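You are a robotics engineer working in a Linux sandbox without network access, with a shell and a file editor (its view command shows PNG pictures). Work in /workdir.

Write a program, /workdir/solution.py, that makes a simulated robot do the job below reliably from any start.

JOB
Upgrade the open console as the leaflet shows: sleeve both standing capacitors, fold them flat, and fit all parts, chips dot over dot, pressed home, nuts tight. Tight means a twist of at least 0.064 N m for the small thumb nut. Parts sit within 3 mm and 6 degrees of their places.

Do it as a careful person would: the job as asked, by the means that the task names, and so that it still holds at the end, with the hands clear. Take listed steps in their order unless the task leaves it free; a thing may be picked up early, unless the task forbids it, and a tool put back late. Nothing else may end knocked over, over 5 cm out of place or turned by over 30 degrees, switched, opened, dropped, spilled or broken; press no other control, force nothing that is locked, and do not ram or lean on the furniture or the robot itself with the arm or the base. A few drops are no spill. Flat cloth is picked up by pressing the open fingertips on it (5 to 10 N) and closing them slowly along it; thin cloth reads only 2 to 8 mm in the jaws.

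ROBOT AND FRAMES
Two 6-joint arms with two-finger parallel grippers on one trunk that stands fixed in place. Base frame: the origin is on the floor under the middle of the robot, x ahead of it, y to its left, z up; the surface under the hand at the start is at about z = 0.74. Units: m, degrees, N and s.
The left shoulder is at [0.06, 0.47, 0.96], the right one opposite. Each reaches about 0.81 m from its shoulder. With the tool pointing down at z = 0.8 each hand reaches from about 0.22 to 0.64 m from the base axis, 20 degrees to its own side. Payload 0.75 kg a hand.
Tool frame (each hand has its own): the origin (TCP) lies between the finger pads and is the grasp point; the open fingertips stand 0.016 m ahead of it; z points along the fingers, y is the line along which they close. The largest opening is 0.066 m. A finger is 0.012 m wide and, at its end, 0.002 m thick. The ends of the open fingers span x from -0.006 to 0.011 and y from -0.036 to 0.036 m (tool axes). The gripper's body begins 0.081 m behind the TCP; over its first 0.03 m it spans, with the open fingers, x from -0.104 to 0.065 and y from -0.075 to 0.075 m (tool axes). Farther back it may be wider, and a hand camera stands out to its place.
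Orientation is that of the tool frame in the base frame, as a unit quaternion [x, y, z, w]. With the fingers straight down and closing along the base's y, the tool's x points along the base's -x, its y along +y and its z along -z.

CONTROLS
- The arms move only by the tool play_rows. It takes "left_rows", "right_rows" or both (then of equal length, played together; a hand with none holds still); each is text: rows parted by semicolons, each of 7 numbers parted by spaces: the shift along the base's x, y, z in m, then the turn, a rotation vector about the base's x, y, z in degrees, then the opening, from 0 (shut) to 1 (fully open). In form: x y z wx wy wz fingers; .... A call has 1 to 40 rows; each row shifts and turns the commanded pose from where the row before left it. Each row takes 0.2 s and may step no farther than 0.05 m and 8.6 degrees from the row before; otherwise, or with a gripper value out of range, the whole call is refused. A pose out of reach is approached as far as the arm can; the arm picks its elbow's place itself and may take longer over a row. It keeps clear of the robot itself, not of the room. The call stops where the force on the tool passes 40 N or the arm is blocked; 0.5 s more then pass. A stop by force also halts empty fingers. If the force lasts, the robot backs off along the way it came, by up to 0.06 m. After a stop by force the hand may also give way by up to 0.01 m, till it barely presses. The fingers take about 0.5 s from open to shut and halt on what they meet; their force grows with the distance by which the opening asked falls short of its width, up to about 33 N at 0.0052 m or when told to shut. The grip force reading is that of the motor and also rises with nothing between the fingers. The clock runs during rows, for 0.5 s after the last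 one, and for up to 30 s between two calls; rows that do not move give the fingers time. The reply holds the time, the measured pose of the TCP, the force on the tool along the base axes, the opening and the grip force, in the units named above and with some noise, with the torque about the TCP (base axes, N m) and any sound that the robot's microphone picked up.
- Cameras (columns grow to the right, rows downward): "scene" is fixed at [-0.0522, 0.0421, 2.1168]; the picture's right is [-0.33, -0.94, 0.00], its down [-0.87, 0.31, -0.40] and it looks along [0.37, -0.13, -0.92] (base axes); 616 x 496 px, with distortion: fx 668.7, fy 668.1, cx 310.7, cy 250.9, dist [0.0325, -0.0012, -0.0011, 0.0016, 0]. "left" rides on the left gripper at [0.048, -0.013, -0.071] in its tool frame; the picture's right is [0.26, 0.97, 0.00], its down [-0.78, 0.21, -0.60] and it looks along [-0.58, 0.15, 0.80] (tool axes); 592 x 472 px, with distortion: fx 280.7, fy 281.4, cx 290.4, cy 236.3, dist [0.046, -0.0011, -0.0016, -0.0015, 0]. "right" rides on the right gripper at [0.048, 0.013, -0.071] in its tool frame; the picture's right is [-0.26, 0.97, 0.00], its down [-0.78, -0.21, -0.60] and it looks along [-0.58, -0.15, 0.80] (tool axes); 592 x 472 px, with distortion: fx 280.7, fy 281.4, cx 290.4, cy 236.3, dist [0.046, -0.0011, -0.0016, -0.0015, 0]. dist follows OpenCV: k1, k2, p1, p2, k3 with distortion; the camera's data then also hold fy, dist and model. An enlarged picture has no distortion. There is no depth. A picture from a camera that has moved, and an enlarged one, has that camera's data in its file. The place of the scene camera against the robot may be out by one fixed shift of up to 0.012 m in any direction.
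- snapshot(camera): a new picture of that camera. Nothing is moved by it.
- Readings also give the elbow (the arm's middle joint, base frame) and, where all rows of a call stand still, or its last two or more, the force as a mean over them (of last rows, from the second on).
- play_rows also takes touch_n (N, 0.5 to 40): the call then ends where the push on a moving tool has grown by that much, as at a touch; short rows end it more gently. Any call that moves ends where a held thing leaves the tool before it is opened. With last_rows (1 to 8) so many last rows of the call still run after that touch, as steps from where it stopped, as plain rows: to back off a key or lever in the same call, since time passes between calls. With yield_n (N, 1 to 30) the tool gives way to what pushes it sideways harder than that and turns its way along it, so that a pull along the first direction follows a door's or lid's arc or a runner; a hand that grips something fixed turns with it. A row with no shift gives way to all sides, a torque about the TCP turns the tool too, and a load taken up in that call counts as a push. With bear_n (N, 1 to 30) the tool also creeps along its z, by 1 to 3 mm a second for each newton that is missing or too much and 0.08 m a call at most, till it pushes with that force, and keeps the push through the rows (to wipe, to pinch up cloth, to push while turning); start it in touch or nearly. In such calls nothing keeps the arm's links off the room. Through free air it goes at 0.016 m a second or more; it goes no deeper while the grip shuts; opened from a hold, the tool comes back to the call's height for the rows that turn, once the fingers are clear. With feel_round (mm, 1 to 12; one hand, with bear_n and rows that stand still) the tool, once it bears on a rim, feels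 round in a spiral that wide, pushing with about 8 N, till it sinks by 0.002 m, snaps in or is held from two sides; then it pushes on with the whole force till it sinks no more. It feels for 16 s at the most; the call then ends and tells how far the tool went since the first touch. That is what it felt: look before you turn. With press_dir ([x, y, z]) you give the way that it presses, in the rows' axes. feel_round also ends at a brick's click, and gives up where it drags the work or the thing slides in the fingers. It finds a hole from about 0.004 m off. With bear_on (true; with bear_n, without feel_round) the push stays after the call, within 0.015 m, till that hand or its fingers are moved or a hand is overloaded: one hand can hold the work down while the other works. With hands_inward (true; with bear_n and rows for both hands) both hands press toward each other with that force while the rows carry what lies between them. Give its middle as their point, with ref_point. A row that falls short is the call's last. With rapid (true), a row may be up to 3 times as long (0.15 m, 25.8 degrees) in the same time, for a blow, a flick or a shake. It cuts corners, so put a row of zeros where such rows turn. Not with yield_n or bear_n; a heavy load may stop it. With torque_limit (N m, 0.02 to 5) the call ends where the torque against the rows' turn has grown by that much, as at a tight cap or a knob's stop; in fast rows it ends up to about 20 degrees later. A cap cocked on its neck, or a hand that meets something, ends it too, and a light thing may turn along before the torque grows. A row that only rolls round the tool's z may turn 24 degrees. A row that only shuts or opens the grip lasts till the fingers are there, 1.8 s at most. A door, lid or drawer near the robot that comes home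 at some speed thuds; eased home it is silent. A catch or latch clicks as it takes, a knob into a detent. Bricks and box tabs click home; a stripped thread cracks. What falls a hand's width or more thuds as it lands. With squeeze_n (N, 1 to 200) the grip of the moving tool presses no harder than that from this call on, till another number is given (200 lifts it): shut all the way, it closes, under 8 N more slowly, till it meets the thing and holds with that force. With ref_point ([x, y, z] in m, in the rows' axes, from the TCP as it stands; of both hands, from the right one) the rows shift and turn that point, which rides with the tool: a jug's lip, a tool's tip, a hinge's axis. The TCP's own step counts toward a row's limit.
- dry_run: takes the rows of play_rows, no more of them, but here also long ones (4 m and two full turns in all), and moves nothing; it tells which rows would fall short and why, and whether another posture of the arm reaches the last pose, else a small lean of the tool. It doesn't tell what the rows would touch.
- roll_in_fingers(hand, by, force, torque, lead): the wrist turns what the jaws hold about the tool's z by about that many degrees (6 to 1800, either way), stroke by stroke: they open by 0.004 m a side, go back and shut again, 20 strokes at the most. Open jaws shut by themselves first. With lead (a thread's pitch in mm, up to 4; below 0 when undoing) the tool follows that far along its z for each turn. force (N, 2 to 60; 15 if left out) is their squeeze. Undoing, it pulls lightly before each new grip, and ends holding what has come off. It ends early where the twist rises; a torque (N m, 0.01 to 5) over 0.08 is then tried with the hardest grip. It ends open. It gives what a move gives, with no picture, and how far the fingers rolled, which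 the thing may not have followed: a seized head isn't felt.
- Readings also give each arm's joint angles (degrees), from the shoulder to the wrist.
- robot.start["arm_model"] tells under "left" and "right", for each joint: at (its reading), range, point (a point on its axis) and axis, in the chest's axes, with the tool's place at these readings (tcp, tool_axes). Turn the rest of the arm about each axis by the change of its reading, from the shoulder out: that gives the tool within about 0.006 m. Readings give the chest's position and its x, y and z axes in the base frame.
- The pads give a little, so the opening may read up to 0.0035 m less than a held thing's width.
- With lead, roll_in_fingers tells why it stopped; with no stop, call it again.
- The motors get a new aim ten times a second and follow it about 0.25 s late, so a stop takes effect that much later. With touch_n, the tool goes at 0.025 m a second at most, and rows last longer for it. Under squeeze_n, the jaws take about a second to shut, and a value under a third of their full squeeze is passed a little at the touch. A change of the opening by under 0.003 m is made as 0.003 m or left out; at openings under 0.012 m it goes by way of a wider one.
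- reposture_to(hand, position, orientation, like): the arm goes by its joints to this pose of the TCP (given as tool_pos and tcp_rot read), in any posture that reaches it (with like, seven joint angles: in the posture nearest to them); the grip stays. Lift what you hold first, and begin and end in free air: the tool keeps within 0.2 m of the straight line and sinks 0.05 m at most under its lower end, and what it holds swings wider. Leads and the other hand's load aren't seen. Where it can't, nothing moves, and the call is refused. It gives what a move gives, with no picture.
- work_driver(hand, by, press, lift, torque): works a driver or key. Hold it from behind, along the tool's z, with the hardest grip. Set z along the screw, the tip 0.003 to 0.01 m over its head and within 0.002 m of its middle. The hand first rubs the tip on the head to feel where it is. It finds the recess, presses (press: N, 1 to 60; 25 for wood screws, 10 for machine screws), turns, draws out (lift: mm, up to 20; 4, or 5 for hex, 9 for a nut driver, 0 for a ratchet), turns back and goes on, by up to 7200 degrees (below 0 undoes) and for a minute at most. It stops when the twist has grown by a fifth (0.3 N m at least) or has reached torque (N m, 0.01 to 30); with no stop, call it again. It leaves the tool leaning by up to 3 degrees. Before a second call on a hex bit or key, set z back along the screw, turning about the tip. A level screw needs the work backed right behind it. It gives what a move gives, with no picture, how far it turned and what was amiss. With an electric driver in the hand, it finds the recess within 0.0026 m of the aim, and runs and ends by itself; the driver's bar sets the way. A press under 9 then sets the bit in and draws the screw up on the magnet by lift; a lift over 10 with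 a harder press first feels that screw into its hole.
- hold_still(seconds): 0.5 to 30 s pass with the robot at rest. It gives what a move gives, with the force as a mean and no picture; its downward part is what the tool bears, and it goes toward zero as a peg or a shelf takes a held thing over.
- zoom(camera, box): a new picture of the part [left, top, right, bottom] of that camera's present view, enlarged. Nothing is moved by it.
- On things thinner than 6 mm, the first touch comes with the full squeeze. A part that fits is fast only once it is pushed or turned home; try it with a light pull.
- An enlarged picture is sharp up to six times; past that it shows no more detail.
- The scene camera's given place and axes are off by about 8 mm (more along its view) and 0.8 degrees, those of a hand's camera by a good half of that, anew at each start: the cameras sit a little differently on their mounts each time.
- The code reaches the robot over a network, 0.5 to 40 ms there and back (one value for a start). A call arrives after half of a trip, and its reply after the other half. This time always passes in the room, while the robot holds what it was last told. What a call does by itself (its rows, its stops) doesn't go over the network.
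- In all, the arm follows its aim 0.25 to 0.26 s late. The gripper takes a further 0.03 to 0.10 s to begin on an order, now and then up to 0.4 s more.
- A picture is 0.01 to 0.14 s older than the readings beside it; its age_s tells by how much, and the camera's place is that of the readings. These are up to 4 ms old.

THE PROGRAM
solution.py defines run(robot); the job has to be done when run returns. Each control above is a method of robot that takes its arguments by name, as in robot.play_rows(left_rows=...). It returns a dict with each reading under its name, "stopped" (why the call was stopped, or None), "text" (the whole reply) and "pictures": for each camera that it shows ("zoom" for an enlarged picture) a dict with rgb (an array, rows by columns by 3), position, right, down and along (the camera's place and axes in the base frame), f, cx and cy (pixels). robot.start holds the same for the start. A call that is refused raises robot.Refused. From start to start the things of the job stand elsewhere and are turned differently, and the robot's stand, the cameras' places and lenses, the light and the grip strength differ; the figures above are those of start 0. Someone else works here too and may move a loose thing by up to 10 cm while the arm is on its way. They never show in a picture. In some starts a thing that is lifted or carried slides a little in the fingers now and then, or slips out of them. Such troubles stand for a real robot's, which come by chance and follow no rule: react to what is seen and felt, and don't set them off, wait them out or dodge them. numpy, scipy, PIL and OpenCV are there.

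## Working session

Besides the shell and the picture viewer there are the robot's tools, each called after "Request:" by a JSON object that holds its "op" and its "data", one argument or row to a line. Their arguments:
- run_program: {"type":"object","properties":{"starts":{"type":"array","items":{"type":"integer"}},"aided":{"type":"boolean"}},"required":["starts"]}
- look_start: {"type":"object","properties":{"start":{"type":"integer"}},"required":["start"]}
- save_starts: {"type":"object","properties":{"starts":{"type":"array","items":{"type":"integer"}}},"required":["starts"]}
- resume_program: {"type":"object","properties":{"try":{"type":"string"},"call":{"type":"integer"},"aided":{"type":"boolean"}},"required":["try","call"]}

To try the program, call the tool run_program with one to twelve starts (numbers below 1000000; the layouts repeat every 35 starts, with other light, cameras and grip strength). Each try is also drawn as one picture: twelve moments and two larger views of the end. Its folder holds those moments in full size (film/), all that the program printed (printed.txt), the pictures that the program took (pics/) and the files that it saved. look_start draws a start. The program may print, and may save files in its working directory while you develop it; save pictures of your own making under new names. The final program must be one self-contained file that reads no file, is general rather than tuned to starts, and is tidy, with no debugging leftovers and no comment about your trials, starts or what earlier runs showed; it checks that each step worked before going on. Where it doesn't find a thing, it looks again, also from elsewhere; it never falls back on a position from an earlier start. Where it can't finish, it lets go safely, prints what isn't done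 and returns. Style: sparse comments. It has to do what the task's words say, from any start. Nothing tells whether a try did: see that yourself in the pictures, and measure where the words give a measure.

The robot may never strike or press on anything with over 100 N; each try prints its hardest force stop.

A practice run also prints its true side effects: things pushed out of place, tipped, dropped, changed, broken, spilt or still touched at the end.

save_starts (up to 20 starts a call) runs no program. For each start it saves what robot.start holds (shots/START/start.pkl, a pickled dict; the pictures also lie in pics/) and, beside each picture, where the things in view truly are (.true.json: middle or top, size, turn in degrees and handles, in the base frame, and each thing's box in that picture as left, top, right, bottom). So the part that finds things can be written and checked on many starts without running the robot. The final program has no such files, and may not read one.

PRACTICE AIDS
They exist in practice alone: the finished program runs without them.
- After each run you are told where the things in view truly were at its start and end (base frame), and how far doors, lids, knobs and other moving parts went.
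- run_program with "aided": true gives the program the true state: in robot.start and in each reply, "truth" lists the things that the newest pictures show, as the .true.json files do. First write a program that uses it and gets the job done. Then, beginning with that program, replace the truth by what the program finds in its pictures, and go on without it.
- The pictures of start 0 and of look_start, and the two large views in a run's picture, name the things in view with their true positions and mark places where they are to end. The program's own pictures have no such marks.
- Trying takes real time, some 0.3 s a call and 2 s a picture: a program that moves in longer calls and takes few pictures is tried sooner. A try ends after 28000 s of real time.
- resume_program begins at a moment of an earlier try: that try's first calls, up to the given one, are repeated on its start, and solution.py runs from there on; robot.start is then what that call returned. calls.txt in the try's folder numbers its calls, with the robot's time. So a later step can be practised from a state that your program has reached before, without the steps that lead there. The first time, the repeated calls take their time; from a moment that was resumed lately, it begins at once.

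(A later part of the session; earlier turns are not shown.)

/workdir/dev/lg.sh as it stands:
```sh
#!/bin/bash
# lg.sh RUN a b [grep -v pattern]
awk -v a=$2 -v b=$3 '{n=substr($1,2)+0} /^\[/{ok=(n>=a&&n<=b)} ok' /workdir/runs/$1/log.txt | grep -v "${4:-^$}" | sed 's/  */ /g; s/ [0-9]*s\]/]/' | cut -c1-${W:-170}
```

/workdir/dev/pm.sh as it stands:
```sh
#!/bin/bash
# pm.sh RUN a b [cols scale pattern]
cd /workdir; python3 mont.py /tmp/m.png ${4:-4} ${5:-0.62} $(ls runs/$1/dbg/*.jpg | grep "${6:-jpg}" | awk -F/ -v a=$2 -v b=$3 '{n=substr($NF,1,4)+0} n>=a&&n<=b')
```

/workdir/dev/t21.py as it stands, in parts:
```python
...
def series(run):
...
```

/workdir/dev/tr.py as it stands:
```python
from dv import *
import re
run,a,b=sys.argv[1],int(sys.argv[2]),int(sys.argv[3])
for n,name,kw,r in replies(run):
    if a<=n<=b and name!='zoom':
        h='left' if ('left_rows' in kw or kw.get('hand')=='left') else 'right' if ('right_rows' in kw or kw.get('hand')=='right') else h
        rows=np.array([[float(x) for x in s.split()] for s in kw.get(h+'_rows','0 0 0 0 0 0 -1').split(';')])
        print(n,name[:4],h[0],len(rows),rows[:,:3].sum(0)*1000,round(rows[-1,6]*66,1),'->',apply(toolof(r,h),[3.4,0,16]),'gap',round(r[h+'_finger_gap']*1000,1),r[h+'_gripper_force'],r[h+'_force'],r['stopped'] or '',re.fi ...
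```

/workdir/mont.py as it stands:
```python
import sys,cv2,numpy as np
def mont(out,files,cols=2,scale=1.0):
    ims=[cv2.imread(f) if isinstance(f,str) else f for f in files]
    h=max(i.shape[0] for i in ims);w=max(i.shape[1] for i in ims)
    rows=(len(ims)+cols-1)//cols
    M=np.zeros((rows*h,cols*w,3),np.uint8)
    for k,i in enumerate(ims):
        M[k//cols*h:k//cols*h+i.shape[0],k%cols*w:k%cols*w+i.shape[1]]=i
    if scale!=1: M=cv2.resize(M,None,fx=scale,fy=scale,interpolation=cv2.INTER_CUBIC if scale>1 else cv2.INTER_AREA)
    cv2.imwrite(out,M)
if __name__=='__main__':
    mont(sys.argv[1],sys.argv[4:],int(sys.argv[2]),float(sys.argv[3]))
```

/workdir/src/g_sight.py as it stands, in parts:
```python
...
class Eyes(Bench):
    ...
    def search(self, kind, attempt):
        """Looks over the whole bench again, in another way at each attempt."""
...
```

```bash
cd /workdir; dev/lg.sh 012_start13 478 517 'descend\|confirm'; python3 dev/tr.py 012_start13 505 515 | cut -c1-150; for r in 0 2 5 13; do grep -E "\] (plan .*(chip|jack|lid|card).* final|left .*(chip|jack|lid|card)|press )" runs/012_start$r/log.txt | sed 's/  */ /g; s/ [0-9]*s\]/]/' | awk '/plan/{p=$0;next} /left [a-z]+ [a-z]+ [-0-9.]+$/{sub(/final.*tip/,"",p); printf "\n%s | %s |",substr(p,1,100),$NF; next} {printf " %s%s",$3,($0~/snap/?"*":"")}'; done
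```

```text
[480] console 0.59 1147.84 [-0.27 0.03 -0.24 -0.02 0.17 0.08]
[480] fold [0.64 0.22 0.21 0.16 0.25 0.16] [-0.41 -0.28 0.18 -0. 0. 0. ]
[480] plan boot chip left final 1.56 0.53 0.29 0.74 tip [-0.79 0. 6.61] z [ 0.5 0. -0.87] y [0. 1. 0.]
[486] refit boot chip 0.63 [ 1.34 0.16 -0.43 -0.88 -0.58 -0.14]
[489] at grasp 1.67 [-0. -0.3 1.15]
[490] gripped 15.6 15.6 12.7
[494] held 0.81 128.4 [0.95 0.31 0.93 0.37 2.74 0.4 ] 14.8
[496] held 0.8 120.51 [1.06 0.08 0.69 0.37 2.75 0.75] 14.8
[496] console 0.7 592.95 [ 0.51 -0.17 0.26 -0.25 0.05 0.03]
[499] held 0.8 121.18 [1.08 0.05 0.67 0.38 2.77 0.92] 14.8
[499] console 0.7 544.65 [-0.09 0.29 -0.27 -0.05 -0.03 -0.08]
[504] feel 4.5 [-0.78 0.66 3.54] 2.59 3.3
[505] feel 2.5 [-0.48 -0.42 2.2 ] 3.25 3.3
[506] feel 0.5 [-0.38 -0.69 2.13] 5.18 3.8
[506] left boot chip 2.13
[509] press 10 [-0.83 -0.29 0.27] [ 2.2 -0.5 13.7] []
[510] press 18 [-0.88 -0.05 0.27] [ 8.6 -9.7 19.1] []
[511] press 24 [-1.06 0.58 -0.81] [ 15.3 -17.3 21. ] []
[517] console 0.68 585.35 [-0.29 -0.12 0.12 -0.11 0.12 0.04]
[517] in place boot chip 0.6 [-1.47 -3.11 0.96] 1.69
505 play l 2 [-0.05 -0.06 -2.  ] 0.0 -> [414.07 -79.01 774.6 ] gap 14.8 15.6 [-10.4, 13.3, 3.3]  
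506 play l 2 [-0.01 -0.11 -1.91] 0.0 -> [414.17 -79.32 774.5 ] gap 14.8 15.2 [-3.9, 6.4, 3.8]  
507 play l 2 [0. 0. 0.] 0.0 -> [414.27 -79.42 774.2 ] gap 14.8 33.3 [-6.4, 8.2, 3.0]  
508 play l 2 [ 1.47 -4.14 16.53] 0.0 -> [413.87 -79.62 774.5 ] gap 14.8 32.8 [-5.6, 8.5, -1.1]  
509 play l 7 [ -8.55  11.7  -36.87] 0.0 -> [413.51 -79.41 774.6 ] gap 14.8 33.7 [2.2, -0.5, 13.7]  
510 play l 5 [ -4.57   6.53 -16.12] 0.0 -> [413.27 -79.35 774.51] gap 14.8 33.2 [8.6, -9.7, 19.1]  
511 play l 5 [ -3.59   5.13 -11.89] 0.0 -> [413.19 -78.73 773.4 ] gap 14.8 33.0 [15.3, -17.3, 21.0]  
512 play l 3 [ 15.72 -22.77  63.99] 0.0 -> [412.36 -82.54 776.34] gap 14.8 32.7 [-1.6, 3.3, 0.2]  
513 play l 4 [0. 0. 0.] 25.6 -> [412.58 -83.57 778.65] gap 25.8 0.1 [-7.8, 10.8, 0.8]  
514 play l 3 [ 0.56 -7.03 39.5 ] 25.6 -> [410.81 -87.13 796.67] gap 25.8 0.1 [0.2, 0.7, -4.8]  
515 play l 2 [0. 0. 0.] 47.6 -> [411.7  -87.68 798.49] gap 47.9 0.1 [9.6, -11.6, -3.9]  

[433] plan boot chip right  [-0.53 0. 6.52] z [ 0.38 0. -0.92] y [0. 1. 0.] | -0.13 | 10 18 24*
[515] plan memory chip right  [-0.53 0. 6.52] z [ 0.38 0. -0.92] y [0. 1. 0.] | 0.2 | 10 18*
[551] plan memory chip right  [-0.53 0. 6.52] z [ 0.38 0. -0.92] y [0. 1. 0.] | 0.12 | 10 18 24 12 20*
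[714] plan upgrade card right  [0.39 0. 6.55] z [ 0.13 0. -0.99] y [0. 1. 0.] | 0.69 | 10 18*
[1013] plan graphics chip right  [0. 0. 4.8] z [ 0. 0. -1.] y [0. 1. 0.] | 1.04 | 10 18*
[1047] plan modulator lid left  [-1.55 0. 3.91] z [-0.79 0. -0.61] y [-0. -1. -0.] | 0.79 | 10*
[1152] plan jack block right  [ 0. 0. 17.] z [ 0. 0. -1.] y [-0. -1. -0.] | 5.01 |
[1152] plan jack block right  [ 0. 0. 17.] z [ 0. 0. -1.] y [-0. -1. -0.] | 0.77 | 10 18 24
[1255] plan jack block left  [ 0.83 0. 16.83] z [-0.71 0. -0.71] y [0. 1. 0.] | 1.24 | 10 18*
[412] plan boot chip right  [0. 0. 4.8] z [ 0. 0. -1.] y [-0. -1. -0.] | 0.08 | 10*
[468] plan memory chip right  [0.05 0. 5.62] z [-0.13 0. -0.99] y [-0. -1. -0.] | 0.56 | 10 18 24 12 20*
[528] plan memory chip left  [-0.05 0. 5.62] z [ 0.13 0. -0.99] y [-0. -1. -0.] | 0.54 | 10 18*
[662] plan upgrade card right  [-0.39 0. 6.55] z [-0.13 0. -0.99] y [-0. -1. -0.] | 1.48 | 10*
[959] plan graphics chip right  [0. 0. 4.8] z [ 0. 0. -1.] y [-0. -1. -0.] | 2.13 | 10 18*
[993] plan modulator lid left  [ 0. -0.84 3.07] z [ 0. -0.38 -0.92] y [-1. -0. -0.] | 1.5 | 10 18*
[1095] plan jack block right  [ 0. 0. 17.] z [ 0. 0. -1.] y [0. 1. 0.] | 1.04 | 10 18*
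[603] plan boot chip right  [0. 0.17 5.68] z [ 0. 0.26 -0.97] y [-1. -0. -0.] | -2.85 | 10 18 24
[1016] plan memory chip left  [-0.12 0. 5.68] z [ 0.26 0. -0.97] y [-0. -1. -0.] | 1.91 | 10 18 24 12 20*
[1194] plan upgrade card right  [ 0. 0. 14.] z [ 0. 0. -1.] y [0. 1. 0.] | 1.2 | 10 18*
[1493] plan graphics chip right  [0. 0. 4.8] z [ 0. 0. -1.] y [0. 1. 0.] | -0.3 | 10 18*
[1528] plan modulator lid left  [ 0. -0.63 2.76] z [ 0. -0.26 -0.97] y [-1. -0. -0.] | 0.56 | 10*
[1655] plan jack block right  [-0.14 0. 17.09] z [ 0.13 0. -0.99] y [0. 1. 0.] | 1.75 | 10 18*
[480] plan boot chip left  [-0.79 0. 6.61] z [ 0.5 0. -0.87] y [0. 1. 0.] | 2.13 | 10 18 24
[614] plan memory chip left  [-0.12 0. 5.68] z [ 0.26 0. -0.97] y [0. 1. 0.] | 1.93 | 10 18 24
[676] plan memory chip left  [-0.12 0. 5.68] z [ 0.26 0. -0.97] y [-0. -1. -0.] | 4.65 |
[676] plan memory chip left  [-0.12 0. 5.68] z [ 0.26 0. -0.97] y [-0. -1. -0.] | 6.29 |
[676] plan memory chip left  [-0.12 0. 5.68] z [ 0.26 0. -0.97] y [-0. -1. -0.] | 5.8 |
[676] plan memory chip left  [-0.12 0. 5.68] z [ 0.26 0. -0.97] y [-0. -1. -0.] | 6.2 |
[676] plan memory chip left  [-0.12 0. 5.68] z [ 0.26 0. -0.97] y [-0. -1. -0.] | 5.36 |
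[837] plan memory chip right  [0. 0.09 5.62] z [ 0. 0.13 -0.99] y [-1. -0. -0.] | 0.56 | 10 18*
[903] plan memory chip left  [0. 0. 4.8] z [ 0. 0. -1.] y [-0. -1. -0.] | 0.24 | 10 18 24 12 20*
[1053] plan upgrade card right  [0. 0. 6.5] z [ 0. 0. -1.] y [0. 1. 0.] | 1.53 | 10 18*
[1608] plan graphics chip right  [-13.1 0. 4.8] z [ 0. 0. -1.] y [-0. -1. -0.] | 1.02 | 10 18*
[1642] plan modulator lid left  [0. 0.63 2.76] z [ 0. 0.26 -0.97] y [1. 0. 0.] | 0.95 |
[1743] plan jack block right  [ 0. 0. 17.] z [ 0. 0. -1.] y [-0. -1. -0.] | 1.42 | 10 18*
```

```bash
cd /workdir/dev; cat > t23.py <<'E'
from t21 import *
for run,side,a,b in (('012_start13','left',503,515),('012_start13','right',1112,1120),('012_start13','left',641,649)):
    A=series(run)[side]; print(run,side)
    for r in A[(A[:,0]>=a)&(A[:,0]<=b)]: print(int(r[0]),int(r[1]),'dq',r[2:8],'e-sag',r[8:14]-r[14:20],'z',round(r[34],1))
    print('q',r[35:41],'fr',r[20:26])
E
python3 t23.py
```

```text
012_start13 left
503 2 dq [-0.05  0.16 -0.23  0.02  0.71 -0.01] e-sag [-0.25  0.89  0.48 -0.48 -0.69  0.14] z 775.3
504 2 dq [-0.   -0.   -0.05 -0.19  0.02 -0.01] e-sag [-0.27  0.95  0.53 -0.4  -0.97  0.32] z 775.9
505 2 dq [-0.04  0.36 -0.42 -0.03 -0.04 -0.01] e-sag [-0.24  0.8   0.95 -0.46 -1.11  0.46] z 774.6
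506 2 dq [-0.01  0.02  0.   -0.06 -0.09  0.05] e-sag [-0.24  0.98  0.93 -0.49 -1.19  0.55] z 774.5
507 2 dq [-0.01  0.02  0.    0.03 -0.05  0.05] e-sag [-0.23  0.96  0.93 -0.53 -1.14  0.5 ] z 774.3
508 2 dq [-0.04  0.04 -0.14  0.02  0.14 -0.03] e-sag [-0.23 -0.1   0.14 -0.56 -0.36  0.09] z 774.5
509 7 dq [ 0.03  0.15 -0.37  0.04  0.51  0.23] e-sag [-0.27  2.36  1.48  0.04 -0.22 -0.14] z 774.5
510 5 dq [ 0.12 -0.02  0.13 -0.52  0.01  0.32] e-sag [-0.41  3.46  1.87  1.03  0.21 -0.46] z 774.5
511 5 dq [-0.03 -0.16  0.53  0.01 -0.47  0.35] e-sag [-0.39  4.44  1.73  1.37  1.02 -0.81] z 773.4
512 3 dq [-0.18  0.22 -0.86 -0.23  0.32 -0.06] e-sag [-0.09 -0.27  0.87 -0.31 -0.54  0.12] z 776.4
513 4 dq [-0.01  0.01 -0.45  0.02  0.36 -0.21] e-sag [-0.08 -0.28  1.32 -0.33 -0.91  0.33] z 778.7
514 3 dq [-0.25 -1.08 -1.36  0.62  2.17 -1.57] e-sag [-0.1  -1.93  0.86 -0.28 -0.63  0.3 ] z 796.6
515 2 dq [-0.03 -0.2   0.12  0.05 -0.32  0.15] e-sag [-0.07 -1.73  0.74 -0.33 -0.32  0.15] z 798.4
q [-51.38  57.84  48.67 -26.36  52.    56.05] fr [0.1  1.25 0.31 0.06 0.1  0.09]
012_start13 right
1112 2 dq [ 0.01  0.02  0.05 -0.04 -0.02  0.  ] e-sag [-0.25  0.42  2.37  0.25 -1.77 -0.47] z 794.9
1113 2 dq [-0.02  0.03  0.55 -0.11 -0.66 -0.2 ] e-sag [-0.28  0.37  1.82  0.3  -1.23 -0.31] z 791.6
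1114 2 dq [0. 0. 0. 0. 0. 0.] e-sag [-0.32  0.36  1.94  0.32 -1.49 -0.33] z 791.6
1115 2 dq [-0.01 -0.    0.03  0.03 -0.05 -0.07] e-sag [-0.3   0.5   2.02  0.29 -1.68 -0.29] z 791.5
1116 2 dq [ 0.08  0.22 -1.36 -0.42  1.2   0.06] e-sag [-0.26 -0.21  1.41  0.34 -1.19  0.01] z 796.1
1117 12 dq [ -0.03   0.14  -0.16  -0.16  -0.18 212.06] e-sag [-0.15 -0.    0.35  0.08 -0.08  0.38] z 796.4
1118 2 dq [ 0.02  0.01 -0.39 -0.12  0.18  0.05] e-sag [-0.2   0.    0.43  0.04 -0.17  0.01] z 798.3
1119 2 dq [-0.11 -0.02 -1.6  -0.06  1.38 -0.05] e-sag [-0.05 -1.49  0.94 -0.09 -0.59  0.27] z 806.9
q [ 43.44  62.02  33.48   8.89  81.67 149.68] fr [0.1  1.24 0.31 0.06 0.1  0.09]
012_start13 left
641 2 dq [ 0.01 -0.   -0.   -0.05 -0.1   0.01] e-sag [-0.22  1.37  0.82 -0.03 -0.69 -0.24] z 771.2
642 2 dq [-0.    0.    0.01 -0.15 -0.14  0.02] e-sag [-0.22  1.37  0.81  0.11 -0.55 -0.26] z 771.3
643 2 dq [ 0.01  0.11 -0.22  0.04  0.45 -0.05] e-sag [-0.06 -0.25  0.26 -0.19 -0.13 -0.3 ] z 771.0
644 6 dq [ 0.04  0.26 -0.57 -0.24  0.6  -0.26] e-sag [-0.12  1.98  1.71  0.24 -0.46 -0.05] z 771.3
645 5 dq [ 0.02 -0.17  0.36 -0.13 -0.31  0.16] e-sag [-0.16  3.17  1.81  0.59  0.16 -0.21] z 771.3
646 4 dq [-0.01 -0.03  0.08  0.03 -0.07 -0.  ] e-sag [-0.16  3.96  2.08  0.67  0.39 -0.21] z 771.3
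647 3 dq [ 0.11  0.18 -0.3  -0.23  0.29  0.09] e-sag [-0.17 -0.32  0.34  0.08  0.04 -0.44] z 771.0
648 4 dq [ 0.02 -0.02 -0.23 -0.14  0.72 -0.09] e-sag [-0.19 -0.31  0.57  0.22 -0.68 -0.35] z 772.1
649 3 dq [ 0.2  -1.23 -1.13 -0.01  2.62 -0.49] e-sag [-0.16 -1.65  0.27 -0.02 -0.13 -0.39] z 790.1
q [-50.89  56.83  46.99  -8.4   68.79  44.69] fr [0.1  1.22 0.31 0.06 0.1  0.09]
```

```bash
cd /workdir; dev/lg.sh 012_start5 1064 1100 'descend' | uniq | cut -c1-200; dev/pm.sh 012_start5 1064 1100 4 0.62
```

```text
[1064] feel -1 [-0.23 -0.34 0.96] 4.17 6.3
[1066] press 12 [-0.37 0.34 -0.76] [ 7.1 -10. 14.1] []
[1067] press 20 [-0.79 0.47 -1.31] [ 5.2 -7. 17.3] ['snap']
[1070] STEP 3 memory chip True
[1073] study memory chip [348.84 93.23 745. ] memory chip [348.34 93.8 748.95] up -1.00 worth 572 like 1.09 False;
[1073] plan memory chip left stage 6.7 1.4 0.81 0.97 tip [ 0. -2.27 4.03] z [0. 0.71 0.71] y [1. 0. 0.]
[1076] confirm memory chip 0.78 [-0.05 -0.32 -0.25 0.59 0.35 -0. ] own 418.89 1.0 [('boot chip', 198), ('boot chip', 198), ('memory chip', 418), ('memory chip', 418)] Fal
[1079] refit memory chip 0.77 [ 0.01 0.07 -0.26 0.29 0.05 0.01]
[1082] at grasp 0.61 [ 0.21 -0.58 -0.18]
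[1083] gripped 31.5 32.08 15.2
[1087] held 0.79 127.95 [-0.04 0.12 -0.16 -0.23 0.33 0.25] 31.5
[1097] study memory chip [347.82 93.93 745. ]
[1097] TROUBLE no way to hold the memory chip
[1097] STEP 4 memory chip False
[1097] plan spacer right final 0.62 0.14 0.2 0.28 tip [-0.03 0. 5.95] z [ 0.13 0. -0.99] y [0. 1. 0.]
```

View /tmp/m.png

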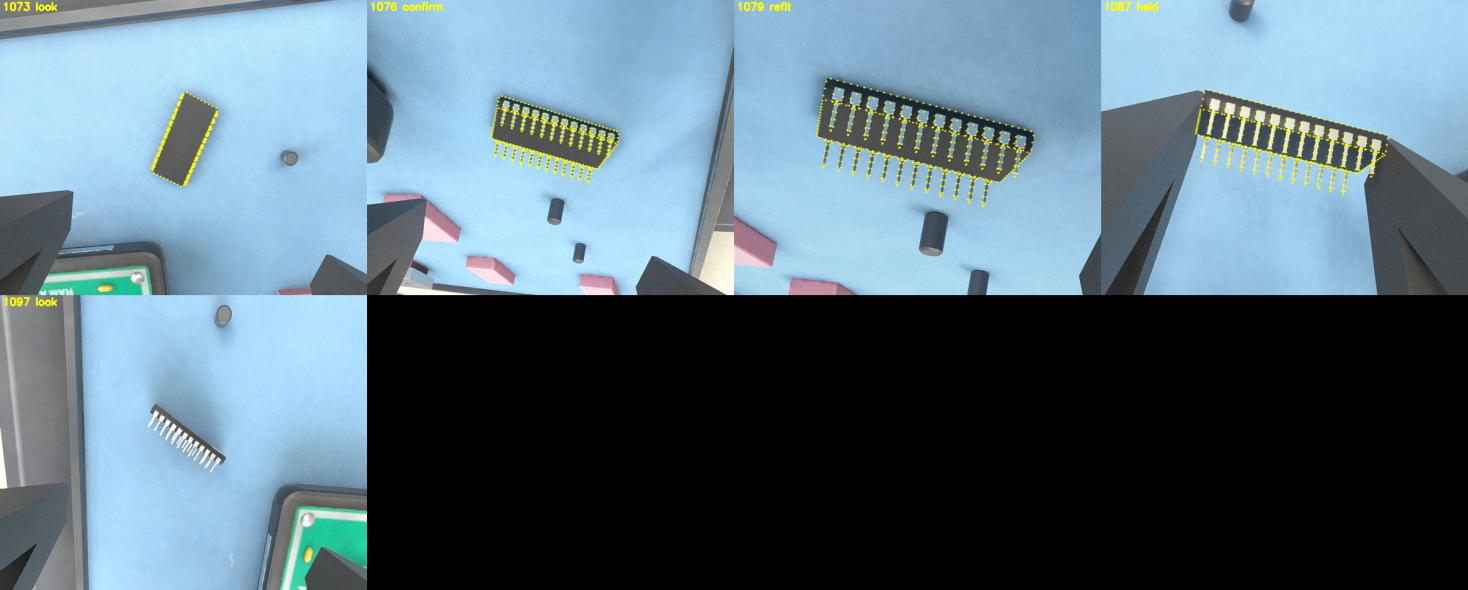

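```bash
cd /workdir; W=130 dev/lg.sh 012_start13 1380 1608 'descend\|feel\|sway\|held\|console\|twist\|refit\|confirm' | uniq | head -40; echo; W=130 dev/lg.sh 012_start0 1166 1240 'descend\|confirm' | head -70; f(){ r=$1; shift; for n in "$@"; do ls runs/012_start$r/dbg/$(printf %04d $n)_*.jpg | head -1; done; }; ls runs/012_start0/dbg | awk -F_ '$1>=1166 && $1<=1230' | tr '\n' ' '
```

```text
[1380] seen at [2.88 1.37 3.68]
[1390] study thumb nut [473.04 -40.02 765. ]
[1390] look round thumb nut [473.04 -40.02 826.66]
[1405] search thumb nut 0
[1487] study thumb nut [424.1 201.1 745. ] thumb nut [424.46 200.51 751.77] up 1.00 worth 136 like 0.73 False;
[1487] plan thumb nut left final 1.22 0.35 0.18 0.69 tip [2.18 0. 4.77] z [-0.38 0. -0.92] y [-0. -1. -0.]
[1490] TROUBLE the thumb nut does not lie as it seemed to
[1495] study thumb nut [424.46 200.51 745. ] thumb nut [423.06 201.43 751.77] up 1.00 worth 104 like 0.51 False;
[1495] plan thumb nut left final 1.22 0.35 0.18 0.69 tip [2.18 0. 4.77] z [-0.38 0. -0.92] y [-0. -1. -0.]
[1504] at grasp 2.76 [-0.02 0.21 -0.51]
[1505] gripped 16.3 13.0 12.6
[1506] TROUBLE the thumb nut was not caught
[1511] study thumb nut [421.71 199.85 745. ] thumb nut [423.82 200.06 751.37] up 0.02 worth 104 like 0.49 False;
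[1511] plan thumb nut left final 3.52 0.94 0.19 2.39 tip [0.52 0. 4.11] z [-0.71 0. -0.71] y [-0. -1. -0.]
[1520] at grasp 3.09 [-0.19 -0.18 0.3 ]
[1521] gripped 12.9 13.0 14.4
[1545] left thumb nut 4.41
[1556] study thumb nut [459.31 -48.94 765. ] thumb nut [435.08 -73.94 774.05] up 1.00 worth 110 like 0.55 False;
[1556] look round thumb nut [459.31 -48.94 797.13]
[1559] plan thumb nut left stage 7.6 1.34 0.41 1.04 tip [1.54 0. 5.13] z [0.71 0. 0.71] y [0. 1. 0.]
[1562] TROUBLE the thumb nut does not lie as it seemed to
[1567] study thumb nut [435.19 -71.44 765. ] boot chip [437.23 -97.49 771.24] up -1.00 worth 464 like 0.87 False; thumb nut [433.7
[1567] plan thumb nut right final 0.79 0.26 0.37 0.16 tip [3.43 0. 8.39] z [-0.13 0. -0.99] y [-0. -1. -0.]
[1571] TROUBLE the thumb nut does not lie as it seemed to
[1576] study thumb nut [433.78 -74.64 765. ] boot chip [437.23 -97.49 771.24] up -1.00 worth 464 like 0.87 False; thumb nut [433.5
[1576] plan thumb nut right final 0.72 0.2 0.37 0.16 tip [3.43 0. 8.39] z [-0.13 0. -0.99] y [-0. -1. -0.]
[1585] at grasp 5.38 [-0.75 0.5 0.13]
[1586] gripped 0.0 13.0 0.1
[1587] TROUBLE the thumb nut was not caught
[1592] study thumb nut [431.77 -72.09 765. ] boot chip [437.23 -97.49 771.24] up -1.00 worth 464 like 0.87 False; thumb nut [437.0
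[1592] plan thumb nut right final 1.46 0.54 0.31 0.6 tip [-2.84 0. 10.42] z [-0.38 0. -0.92] y [0. 1. 0.]
[1601] at grasp -11.59 [ 0.77 -0.4 0.92]
[1602] gripped 9.5 13.0 17.1
[1603] TROUBLE the thumb nut was not caught
[1608] study thumb nut [437.39 -77.8 765. ] boot chip [436.13 -97.83 777.31] up -0.89 worth 400 like 0.77 False; thumb nut [439.2 
[1608] TROUBLE no way to hold the thumb nut
[1608] STEP 8 thumb nut False
[1608] TROUBLE no way to hold the thumb nut
[1608] STEP 9 thumb nut False
[1608] plan graphics chip right final 0.76 0.13 0.41 0.23 tip [-13.1 0. 4.8] z [ 0. 0. -1.] y [-0. -1. -0.]

[1166] held 0.61 346.3 [ 0.63 -0.04 -1.12 -0.41 0.68 -0.16] 53.1
[1168] held 0.66 345.51 [ 0.6 -0.08 -1.05 -0.26 0.7 -0.04] 53.1
[1168] console 0.71 359.64 [ 0.14 -0.36 0.91 -0.11 0. 0.16]
[1171] held 0.66 341.51 [ 0.64 -0.08 -1.05 -0.22 0.65 0.06] 53.1
[1171] console 0.64 427.27 [ 0.02 0.15 -0.38 0.19 -0.18 -0.1 ]
[1176] feel 7.5 [-0.28 -0.79 4.63] 2.04 0.2
[1177] feel 5.5 [-0.28 -0.7 4.64] 4.04 1.3
[1178] sway 1 5.5 [1.06 1.88 4.75]
[1179] sway 2 5.5 [-0.66 -0.58 5.01]
[1179] left jack block 5.01
[1184] held 0.61 345.51 [ 0.55 -0.04 -1.17 -0.33 0.26 -0.02] 53.1
[1186] held 0.66 341.51 [ 0.52 -0.1 -1.03 -0.13 0.29 0.13] 53.1
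[1186] console 0.72 384.35 [ 0.01 0.12 -0.23 -0.04 0.01 0.07]
[1189] held 0.68 342.51 [ 0.65 -0.06 -1. -0.31 1.25 0.03] 53.1
[1189] console 0.66 389.03 [-0.08 -0.07 0.12 0.08 -0.02 -0.06]
[1194] feel 7.5 [-0.67 -0.57 7.67] 1.36 2.8
[1195] feel 5.5 [-0.59 -0.41 4.13] 0.0 1.8
[1196] feel 3.5 [-0.57 -0.25 2.24] 0.0 0.9
[1197] feel 1.5 [-0.31 -0.01 1.35] 1.12 3.2
[1198] feel -0.5 [-0.2 0.24 1.17] 2.93 3.8
[1199] feel -2.5 [0.29 0.39 0.77] 4.54 9.7
[1199] left jack block 0.77
[1202] press 10 [2.13 2.54 4.46] [ -6.8 -10.9 12.8] []
[1203] press 18 [2.11 2.56 4.47] [ -7.8 -11.7 18.7] []
[1204] press 24 [2.24 2.52 4.23] [10.2 17.5 29.8] []
[1210] console 0.74 478.96 [-0.23 -0.01 -0.21 0.06 0.05 0.03]
[1210] in place jack block 0.19 [1.29 2.55 0.99] 2.43
[1213] console 0.8 392.82 [ 0.41 0.39 0.04 0.24 -0.42 -0.12]
[1213] in place jack block 0.26 [ 0.14 -0.8 -1.03] 4.29
[1216] console 0.8 565.6 [ 0.64 0.02 -1.22 0.19 -0.34 0.09]
[1216] in place jack block 0.23 [1.17 1.63 1.27] 1.4
[1219] study jack block [379.1 27.75 765. ]
[1219] look round jack block [379.1 27.75 780.27]
[1222] plan jack block left final 3.59 0.37 0.04 3.18 tip [ 0.97 0. 16.4 ] z [-0.92 0. -0.38] y [-0. -1. -0.]
[1229] refit jack block 0.75 [-0.21 -0.12 -0.12 -0.11 0.04 -0.11]
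[1232] at grasp 6.12 [-0.97 0.62 0.13]
[1233] gripped 53.4 54.0 12.9
[1237] held 0.73 274.15 [ 0.49 0.16 0.03 -0.07 0.3 -0.03] 53.4
[1239] held 0.71 274.75 [ 0.4 0.13 0.3 0.11 0.47 -0.05] 53.4
[1239] console 0.42 491.12 [17.98 2.86 0.4 0.35 -0.03 -0.07]
[1239] TROUBLE the console is not where it was
1166_held.jpg 1168_both.jpg 1171_both.jpg 1184_held.jpg 1186_both.jpg 1189_both.jpg 1210_seat.jpg 1213_seat.jpg 1216_seat.jpg 1219_look.jpg 1222_look.jpg 1226_confirm.jpg 1229_refit.jpg 
```

```bash
cd /workdir; f(){ r=$1; shift; for n in "$@"; do ls runs/012_start$r/dbg/$(printf %04d $n)_*.jpg 2>/dev/null| head -1; done; }; python3 mont.py /tmp/m.png 4 0.62 $(f 13 1380 1390 1393 1487 1490 1498 1511 1556 1562 1567 1579 1592 1608; f 0 1219 1222 1239); W=130 dev/lg.sh 012_start13 1540 1556 'descend\|feel'
```

```text
[1541] sway 1 -3.5 [ 3.02 -0.25 6.94]
[1544] sway 2 -7.5 [ 2.54 -0.34 5.56]
[1545] left thumb nut 4.41
[1547] TROUBLE stopped in row 13 (left hand): the held thing left the tool; the commanded pose is now the measured one
[1553] console 0.67 1502.52 [-0. -0. -0.51 -0. -0.09 0. ]
[1556] study thumb nut [459.31 -48.94 765. ] thumb nut [435.08 -73.94 774.05] up 1.00 worth 110 like 0.55 False;
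[1556] look round thumb nut [459.31 -48.94 797.13]
```

View /tmp/m.png

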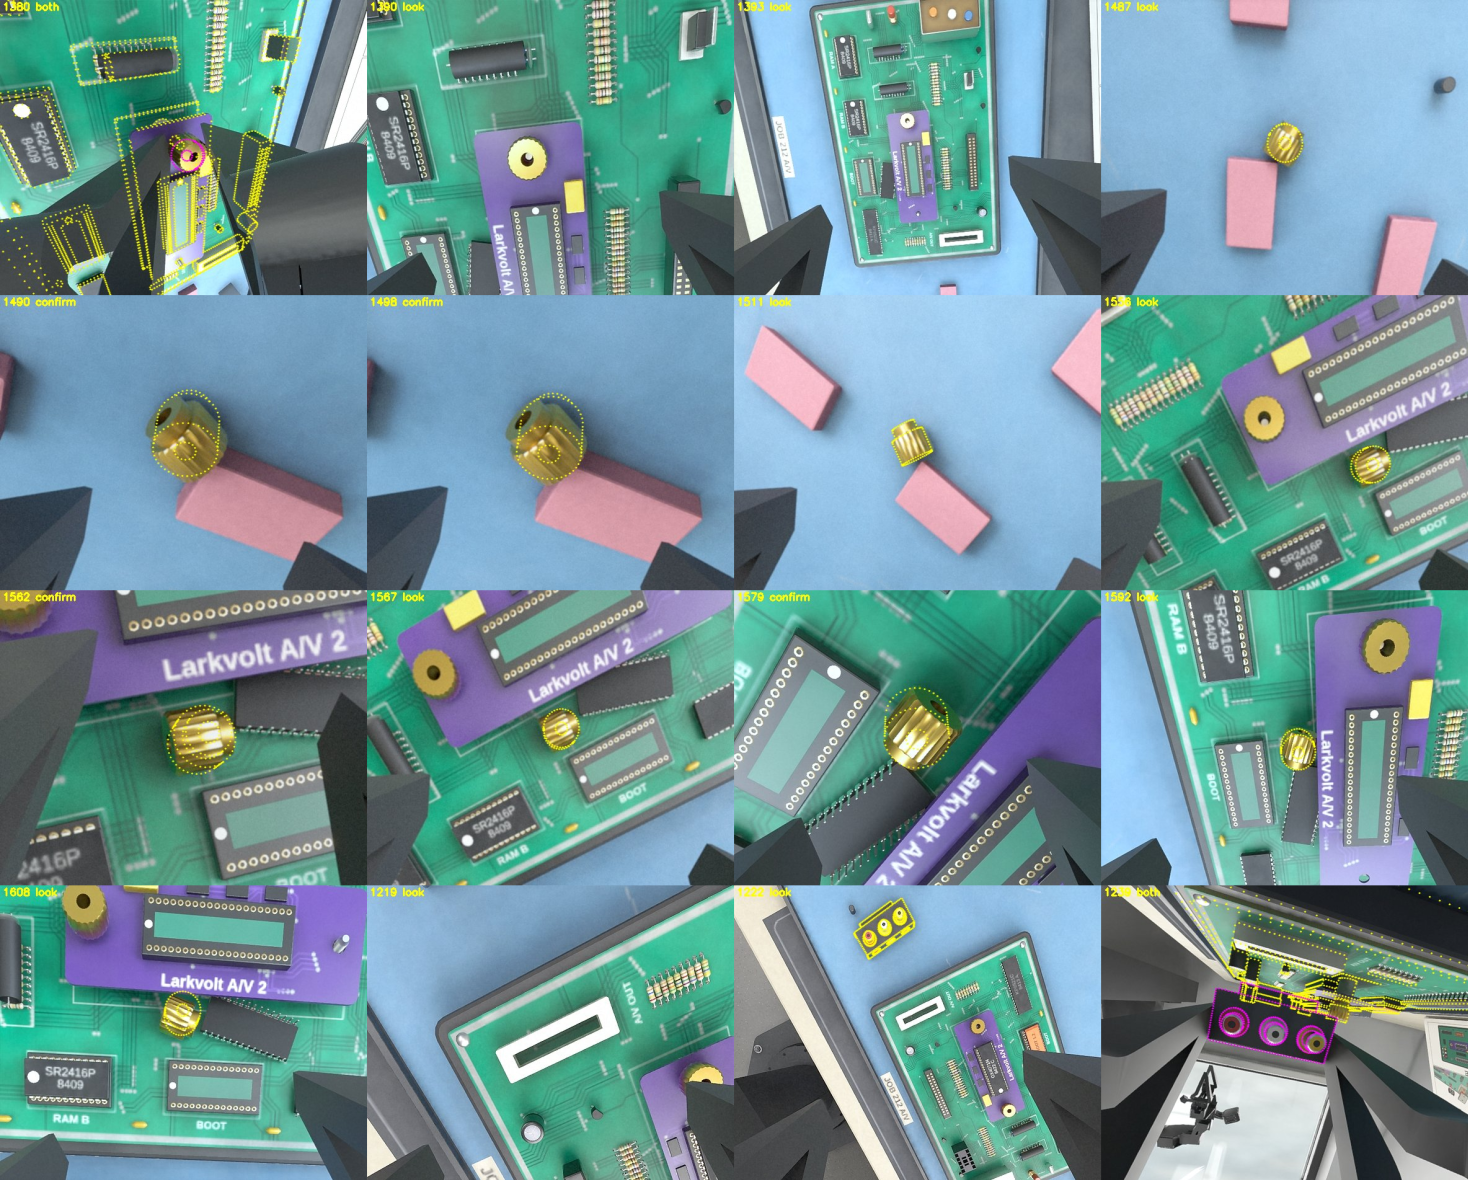

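```bash
cd /workdir; for r in 0 2 5; do echo == $r; grep -E "\] (twist|stroke|STEP [89])" runs/012_start$r/log.txt | awk '/stroke/{printf " S%d", $4; next} /STEP/{print ""; next} {printf " %.2f", $5}'; done; grep -h "crack" runs/01*/log.txt | head -3; for r in 011_start113 011_start114 011_start210 011_start216; do echo $r; grep "step" runs/$r/log.txt | awk '{printf " %s", $5}' | tail -c 330; echo; done
```

```text
== 0
 S0 S300 S600 S900 S1200 S1500 -0.02 0.05 0.00 0.06 0.01 0.02 0.01 0.09 -0.01 0.08 0.08 0.07 0.08 0.02 0.04 0.05 0.04 0.07 0.03 0.05 -0.03 0.01 0.03 -0.00 -0.00 S1800 0.03 0.04 0.07 0.11 0.16 0.16
 S0 S300 S600 S900 S1200 S1500 0.04 0.07 0.10 0.08 0.03 0.02 0.01 0.00 -0.02 -0.02 0.02 -0.00 -0.00 0.07 0.08 0.10 0.06 0.05 0.10 0.09 0.04 0.08 0.02 0.07 0.04 S1800 0.11 0.15 0.13 0.15 0.11 0.22 0.21
== 2
 S0 S300 S600 S900 S1200 S1500 0.11 0.08 0.05 0.07 0.05 0.04 0.10 -0.01 0.08 -0.01 0.02 0.01 0.07 0.12 0.09 0.02 0.11 0.03 0.11 0.11 0.07 0.06 0.02 0.04 0.02 S1800 0.04 0.12 0.18 0.19
 S0 S300 S600 S900 S1200 S1500 0.01 0.00 0.00 0.03 0.06 0.06 0.04 0.04 0.01 0.06 0.01 0.02 -0.00 0.07 0.07 -0.03 0.02 0.04 0.00 0.02 0.11 -0.01 0.02 0.06 0.05 S1800 -0.00 0.04 0.03 0.04 0.02 0.06 0.13 0.11 0.04 0.17 0.14
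== 5
 S0 S300 S600 S900 S1200 S1500 0.11 0.09 0.04 -0.06 -0.00 -0.01 0.04 -0.03 0.04 0.02 -0.01 0.02 0.05 0.14 0.07 0.12 0.09 0.13 0.16 0.13 0.03 0.10 0.06 0.03 -0.02 -0.03 S1800 0.12 0.10 0.09 0.18 0.18
 S0 S300 S600 S900 S1200 S1500 -0.01 -0.02 0.01 0.03 0.03 -0.00 0.05 0.03 0.05 -0.02 0.04 -0.00 0.01 0.08 -0.00 0.07 -0.03 0.03 -0.00 -0.01 -0.01 0.04 0.07 -0.01 -0.00 S1800 0.05 -0.02 -0.00 0.01 -0.03 0.07 0.05 0.08 0.03 0.21 0.17
011_start113
 -0.04 -0.05 -0.02 -0.03 -0.02 0.03 -0.01 -0.07 -0.09 -0.22 -0.3 -0.06 -0.04 -0.09
011_start114
 -0.04 -0.06 -0.05 -0.1 -0.1 -0.07 -0.01 -0.07 -0.03 -0.05 -0.07 -0.1 -0.25 -0.23 -0.12 -0.07 -0.11 -0.28 -0.26 -0.14
011_start210

011_start216
```

```bash
cd /workdir/dev; cat > t24.py <<'E'
import re,sys,numpy as np
np.set_printoptions(precision=0,suppress=True)
for run in sys.argv[1:]:
    tot=np.zeros(6);s=run[4:]+': ';t0=0
    for l in open(f'../runs/{run}/log.txt'):
        m=re.search(r'\] console ([\d.]+) [\d.]+ \[(.*)\]',l)
        if m and float(m[1])>.48: tot+=np.array(m[2].split(),float)
        m=re.search(r'(\d+)s\] (STEP \d+ (\S+)|survey|square|dragged)',l)
        if m: s+=f'{(m[3] or m[2])[:5]} {int(m[1])-t0}s ({tot[0]:.0f},{tot[1]:.0f},{tot[5]:.0f}) ';t0=int(m[1])
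    print(s)
E
python3 t24.py 012_start0 012_start2 012_start5; grep -h "drag" ../runs/012_start2/log.txt; ls ../runs/012_start2; cat ../runs/012_start2/printed.txt | tail -30 | cut -c1-220
```

```text
start0: squar 116s (0,0,0) surve 74s (0,0,0) sleev 387s (-1,0,0) sleev 63s (-0,-0,-0) boot 129s (-2,1,0) memor 121s (-2,2,0) memor 66s (-2,2,-0) space 78s (-3,3,-0) space 61s (-2,3,-0) upgra 48s (-3,3,-0) thumb 201s (-10,9,-2) thumb 212s (-17,17,1) graph 48s (-17,18,1) modul 51s (-16,18,1) heat 82s (-16,19,1) jack 212s (-15,19,1) cartr 52s (-14,20,1) 
start2: squar 110s (0,0,0) surve 76s (0,0,0) dragg 74s (0,-0,0) sleev 184s (2,-1,-1) sleev 189s (3,-2,-1) boot 124s (3,-1,-1) memor 115s (3,-1,-1) memor 53s (3,-1,-1) space 101s (3,-1,-1) space 55s (4,-1,-1) upgra 52s (4,-1,-1) thumb 189s (9,-8,0) thumb 203s (13,-15,-3) graph 52s (14,-15,-3) modul 53s (14,-15,-3) heat 86s (14,-17,-3) jack 60s (13,-18,-3) cartr 42s (13,-18,-3) 
start5: squar 97s (0,0,0) surve 78s (0,0,0) sleev 290s (0,-3,0) sleev 356s (-1,-4,0) boot 913s (-0,-5,0) memor 112s (-0,-6,-0) memor 46s (-0,-6,-0) space 110s (0,-5,0) space 49s (0,-6,0) upgra 48s (-0,-6,-0) thumb 198s (6,-15,3) thumb 206s (11,-17,2) graph 45s (11,-18,1) modul 49s (11,-18,1) heat 82s (11,-19,1) jack 96s (12,-19,1) cartr 50s (12,-19,1) 
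[154 258s] drag [-28. -20.   0.] 19.8 [0.45 0.31 0.22]
[155 260s] dragged [-25.42 -18.87   0.61] [19.  14.2 -5.9]
calls.txt
dbg
film
film.png
log.txt
pics
printed.txt
replies.pkl
solution.py
views.pkl
The console is upgraded.
```

```bash
cd /workdir; for r in 0 2 5 13; do echo == $r; awk '/STEP 1 /{print;exit} {print}' runs/012_start$r/log.txt | grep -E "\] (plan|TROUBLE|STEP|left|seen at|in place|slid|study|look round|search)" | sed 's/  */ /g; s/ [0-9]*s\]/]/; s/\(final\|stage\) \([0-9.]*\) .*tip/\1 \2/; s/ y \[.*//; s/study sleeve \[[^]]*\]/study/' | cut -c1-105 | tr '\n' ';' ; echo; done
```

```text
== 0
[127] plan sleeve left stage 5.38 [ 2.5 0.8 13. ] z [0. 1. 0.];[149] plan sleeve left final 2.75 [-0.08 0. 18.95] z [-0.87 0. -0.5 ];[168] TROUBLE the sleeve has slid too far;[180] plan sleeve right final 2.57 [-0.08 0. 12.95] z [-0.87 0. -0.5 ];[197] TROUBLE the sleeve has slid too far;[209] plan sleeve right final 2.46 [ 0.1 0. 13.07] z [-0.79 0. -0.61];[225] TROUBLE the sleeve has slid too far;[237] plan sleeve right final 2.36 [ 0.1 0. 13.07] z [-0.79 0. -0.61];[253] TROUBLE the sleeve has slid too far;[265] plan sleeve right final 2.37 [ 0.1 0. 13.07] z [-0.79 0. -0.61];[284] TROUBLE the sleeve has slid too far;[296] plan sleeve right final 3.95 [-0.08 0. 13.05] z [-0.87 0. 0.5 ];[333] left sleeve -3.77;[335] slid 0.36 0.66 [-1.28 0.25 -3.26 0.12 -9.47 -0.01];[335] seen at [-1.36 -1.83 0.22];[341] in place sleeve 0.83 [ 1.28 -0.3 0.36] 1.92;[341] STEP 0 sleeve True;[341] plan sleeve left final 2.18 [ 0.1 0. 13.07] z [-0.79 0. -0.61];[379] left sleeve 0.16;[381] seen at [-1.03 -0.84 0.35];[387] in place sleeve 0.92 [ 0.42 -0.77 0.39] 0.39;[387] STEP 1 sleeve True;
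== 2
[126] plan upgrade card right stage 0.25 [0. 0. 6.5] z [ 0. 0. -1.];[160] plan sleeve left final 2.42 [-0.1 0. 12.93] z [0.79 0. 0.61];[178] TROUBLE the sleeve has slid too far;[190] plan sleeve left final 2.27 [-0.1 0. 13.07] z [ 0.79 0. -0.61];[206] TROUBLE the sleeve has slid too far;[218] plan sleeve right final 2.1 [ 0.1 0. 13.07] z [-0.79 0. -0.61];[255] left sleeve 0.4;[257] seen at [-0.61 0.17 0.48];[263] in place sleeve 0.91 [0.15 0.46 0.56] 0.27;[263] STEP 0 sleeve True;[263] plan sleeve left final 2.1 [-0.1 0. 13.07] z [ 0.79 0. -0.61];[281] TROUBLE the sleeve has slid too far;[294] plan sleeve left final 2.1 [-0.1 0. 13.07] z [ 0.79 0. -0.61];[311] slid 0.79 0.93 [ 0.11 0.11 -1.81 -0.1 5.3 0.27];[311] TROUBLE the sleeve has slid too far;[323] plan sleeve right final 2.13 [-0.1 0. 13.07] z [ 0.79 0. -0.61];[360] left sleeve 0.57;[362] seen at [-0.21 0.47 0.42];[368] in place sleeve 0.91 [0.44 0.24 0.55] 0.34;[368] STEP 1 sleeve True;
== 5
[126] plan sleeve left final 2.26 [ 0.1 0. 13.07] z [-0.79 0. -0.61];[146] TROUBLE the sleeve has slid too far;[158] plan sleeve left final 2.16 [ 0.1 0. 13.07] z [-0.79 0. -0.61];[174] TROUBLE the sleeve has slid too far;[186] plan sleeve left final 2.13 [ 0.1 0. 13.07] z [-0.79 0. -0.61];[202] TROUBLE the sleeve has slid too far;[214] plan sleeve left final 2.19 [-0.1 0. 13.07] z [ 0.79 0. -0.61];[230] TROUBLE the sleeve has slid too far;[242] plan sleeve left final 2.16 [-0.1 0. 13.07] z [ 0.79 0. -0.61];[279] left sleeve 0.27;[281] seen at [0.56 0.24 0.49];[287] in place sleeve 0.88 [ 0.43 -0.21 0.37] 0.19;[287] STEP 0 sleeve True;[287] plan sleeve left final 2.15 [ 0.87 0. 13.87] z [-0.71 0. -0.71];[303] TROUBLE the sleeve has slid too far;[315] plan sleeve left final 2.13 [ 0.87 0. 13.87] z [-0.71 0. -0.71];[353] left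 sleeve 0.77;[355] seen at [0.54 3.78 0.96];[362] TROUBLE the sleeve has slid too far;[374] plan sleeve left final 2.17 [ 0.1 0. 13.07] z [-0.79 0. -0.61];[390] TROUBLE the sleeve has slid too far;[402] plan sleeve left final 2.14 [-0.1 0. 13.07] z [ 0.79 0. -0.61];[418] TROUBLE the sleeve has slid too far;[430] plan sleeve left final 2.21 [-0.1 0. 12.93] z [0.79 0. 0.61];[446] TROUBLE the sleeve has slid too far;[459] plan sleeve left final 2.38 [ 0.08 0. 13.05] z [0.87 0. 0.5 ];[499] left sleeve -0.24;[501] seen at [0.54 0.23 0.4 ];[507] in place sleeve 0.91 [ 0.06 -0.25 0.34] 0.37;[507] STEP 1 sleeve True;
== 13
[126] plan sleeve left final 2.52 [-0.73 0. 18.44] z [0.79 0. 0.61];[143] TROUBLE the sleeve has slid too far;[155] plan sleeve left final 3.08 [ 0.96 0. 12.6 ] z [ 0.92 0. -0.38];[171] TROUBLE the sleeve has slid too far;[176] slid 0.8 0.97 [-0.79 0.14 -3.21 -0.07 0.39 0.03];[183] plan sleeve left final 2.17 [-0.1 0. 12.93] z [0.79 0. 0.61];[199] slid 0.73 0.91 [-3.93 0.06 1.41 0.19 -5.98 0.66];[199] TROUBLE the sleeve has slid too far;[211] plan sleeve left final 2.22 [-0.1 0. 13.07] z [ 0.79 0. -0.61];[230] TROUBLE the sleeve has slid too far;[242] plan sleeve right final 2.28 [-0.08 0. 12.95] z [-0.87 0. -0.5 ];[262] TROUBLE the sleeve has slid too far;[274] plan sleeve left final 2.43 [-0.08 0. 12.95] z [-0.87 0. -0.5 ];[294] TROUBLE the sleeve has slid too far;[306] plan sleeve left final 3.64 [ 0.87 0. 13.87] z [-0.71 0. -0.71];[322] TROUBLE the sleeve has slid too far;[334] plan sleeve left final 2.11 [ 0.87 0. 13.87] z [-0.71 0. -0.71];[371] left sleeve 0.69;[373] seen at [0.63 0.61 0.89];[379] in place sleeve 0.89 [ 0.49 -0.56 0.03] 0.51;[379] STEP 0 sleeve True;[379] plan sleeve right final 2.27 [-0.1 0. 12.93] z [0.79 0. 0.61];[420] left sleeve 0.56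;[422] slid 0.61 0.77 [-1.17 0.07 -0.76 -0.1 -9.77 -0.25];[422] seen at [-0.43 3.11 0.67];[449] left sleeve 0.77;[451] seen at [-0.65 1.18 0.85];[457] in place sleeve 0.9 [1.51 0.53 0.59] 2.93;[457] STEP 1 sleeve True;
```

```bash
cd /workdir; grep -h "in place" runs/012_start*/log.txt | grep -v "sleeve\|chip" | sed 's/  */ /g; s/ [0-9]*s\]/]/; s/in place //' | sort -k2,3 | cut -c1-70 | tr '\n' ';'; L=""; for r in 0 2 5 13; do for n in $(grep "in place heat" runs/012_start$r/log.txt | sed 's/^.//; s/ .*//' | head -2); do L="$L runs/012_start$r/dbg/$(printf %04d $n)_seat.jpg"; done; done; python3 mont.py /tmp/m.png 4 0.7 $L
```

```text
[1175] cartridge guide 0.96 [0.46 0.33 0.26] 0.18;[1181] cartridge guide 0.96 [0.5 0.32 0.25] 0.15;[1334] cartridge guide 0.97 [0.37 0.44 0.08] 0.24;[1340] cartridge guide 0.97 [0.36 0.34 0.01] 0.09;[1734] cartridge guide 0.89 [0.17 0.29 0.34] 0.46;[1740] cartridge guide 0.91 [0.22 0.38 0.55] 0.32;[1819] cartridge guide 0.95 [0.21 0.07 0.06] 0.35;[1825] cartridge guide 0.95 [0.13 0.09 0.06] 0.2;[1095] heat sink 0.61 [0.34 0.17 0.52] 1.21;[1149] heat sink 0.7 [0.34 0.14 0.25] 0.22;[1178] heat sink 0.6 [0.49 0.26 0.33] 0.75;[1337] heat sink 0.6 [0.15 0.15 0.43] 0.5;[1632] heat sink 0.55 [ 0.17 -0.17 0.11] 0.44;[1737] heat sink 0.46 [ 0.4 -0.3 0.05] 0.57;[1743] heat sink 0.62 [0.21 0.25 0.43] 0.47;[1822] heat sink 0.48 [0.14 0.22 0.3 ] 0.35;[1210] jack block 0.19 [1.29 2.55 0.99] 2.43;[1213] jack block 0.26 [ 0.14 -0.8 -1.03] 4.29;[1216] jack block 0.23 [1.17 1.63 1.27] 1.4;[1151] spacer 0.73 [-0.05 -0.29 0.47] 0.2;[619] spacer 0.8 [ 0.06 0.16 -0.08] 0.19;[1001] spacer 0.83 [-0.51 -0.53 0.03] 0.02;[1194] spacer 0.83 [-0.83 0.15 0.42] 0.29;[1053] spacer 0.87 [ 0.17 0.29 -0.03] 0.11;[669] spacer 0.87 [ 0.13 0.05 -0.1 ] 0.29;[662] spacer 0.88 [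 0.54 0.15 -0.01] 0.22;[714] spacer 0.89 [ 0.33 0.65 -0.18] 0.23;
```

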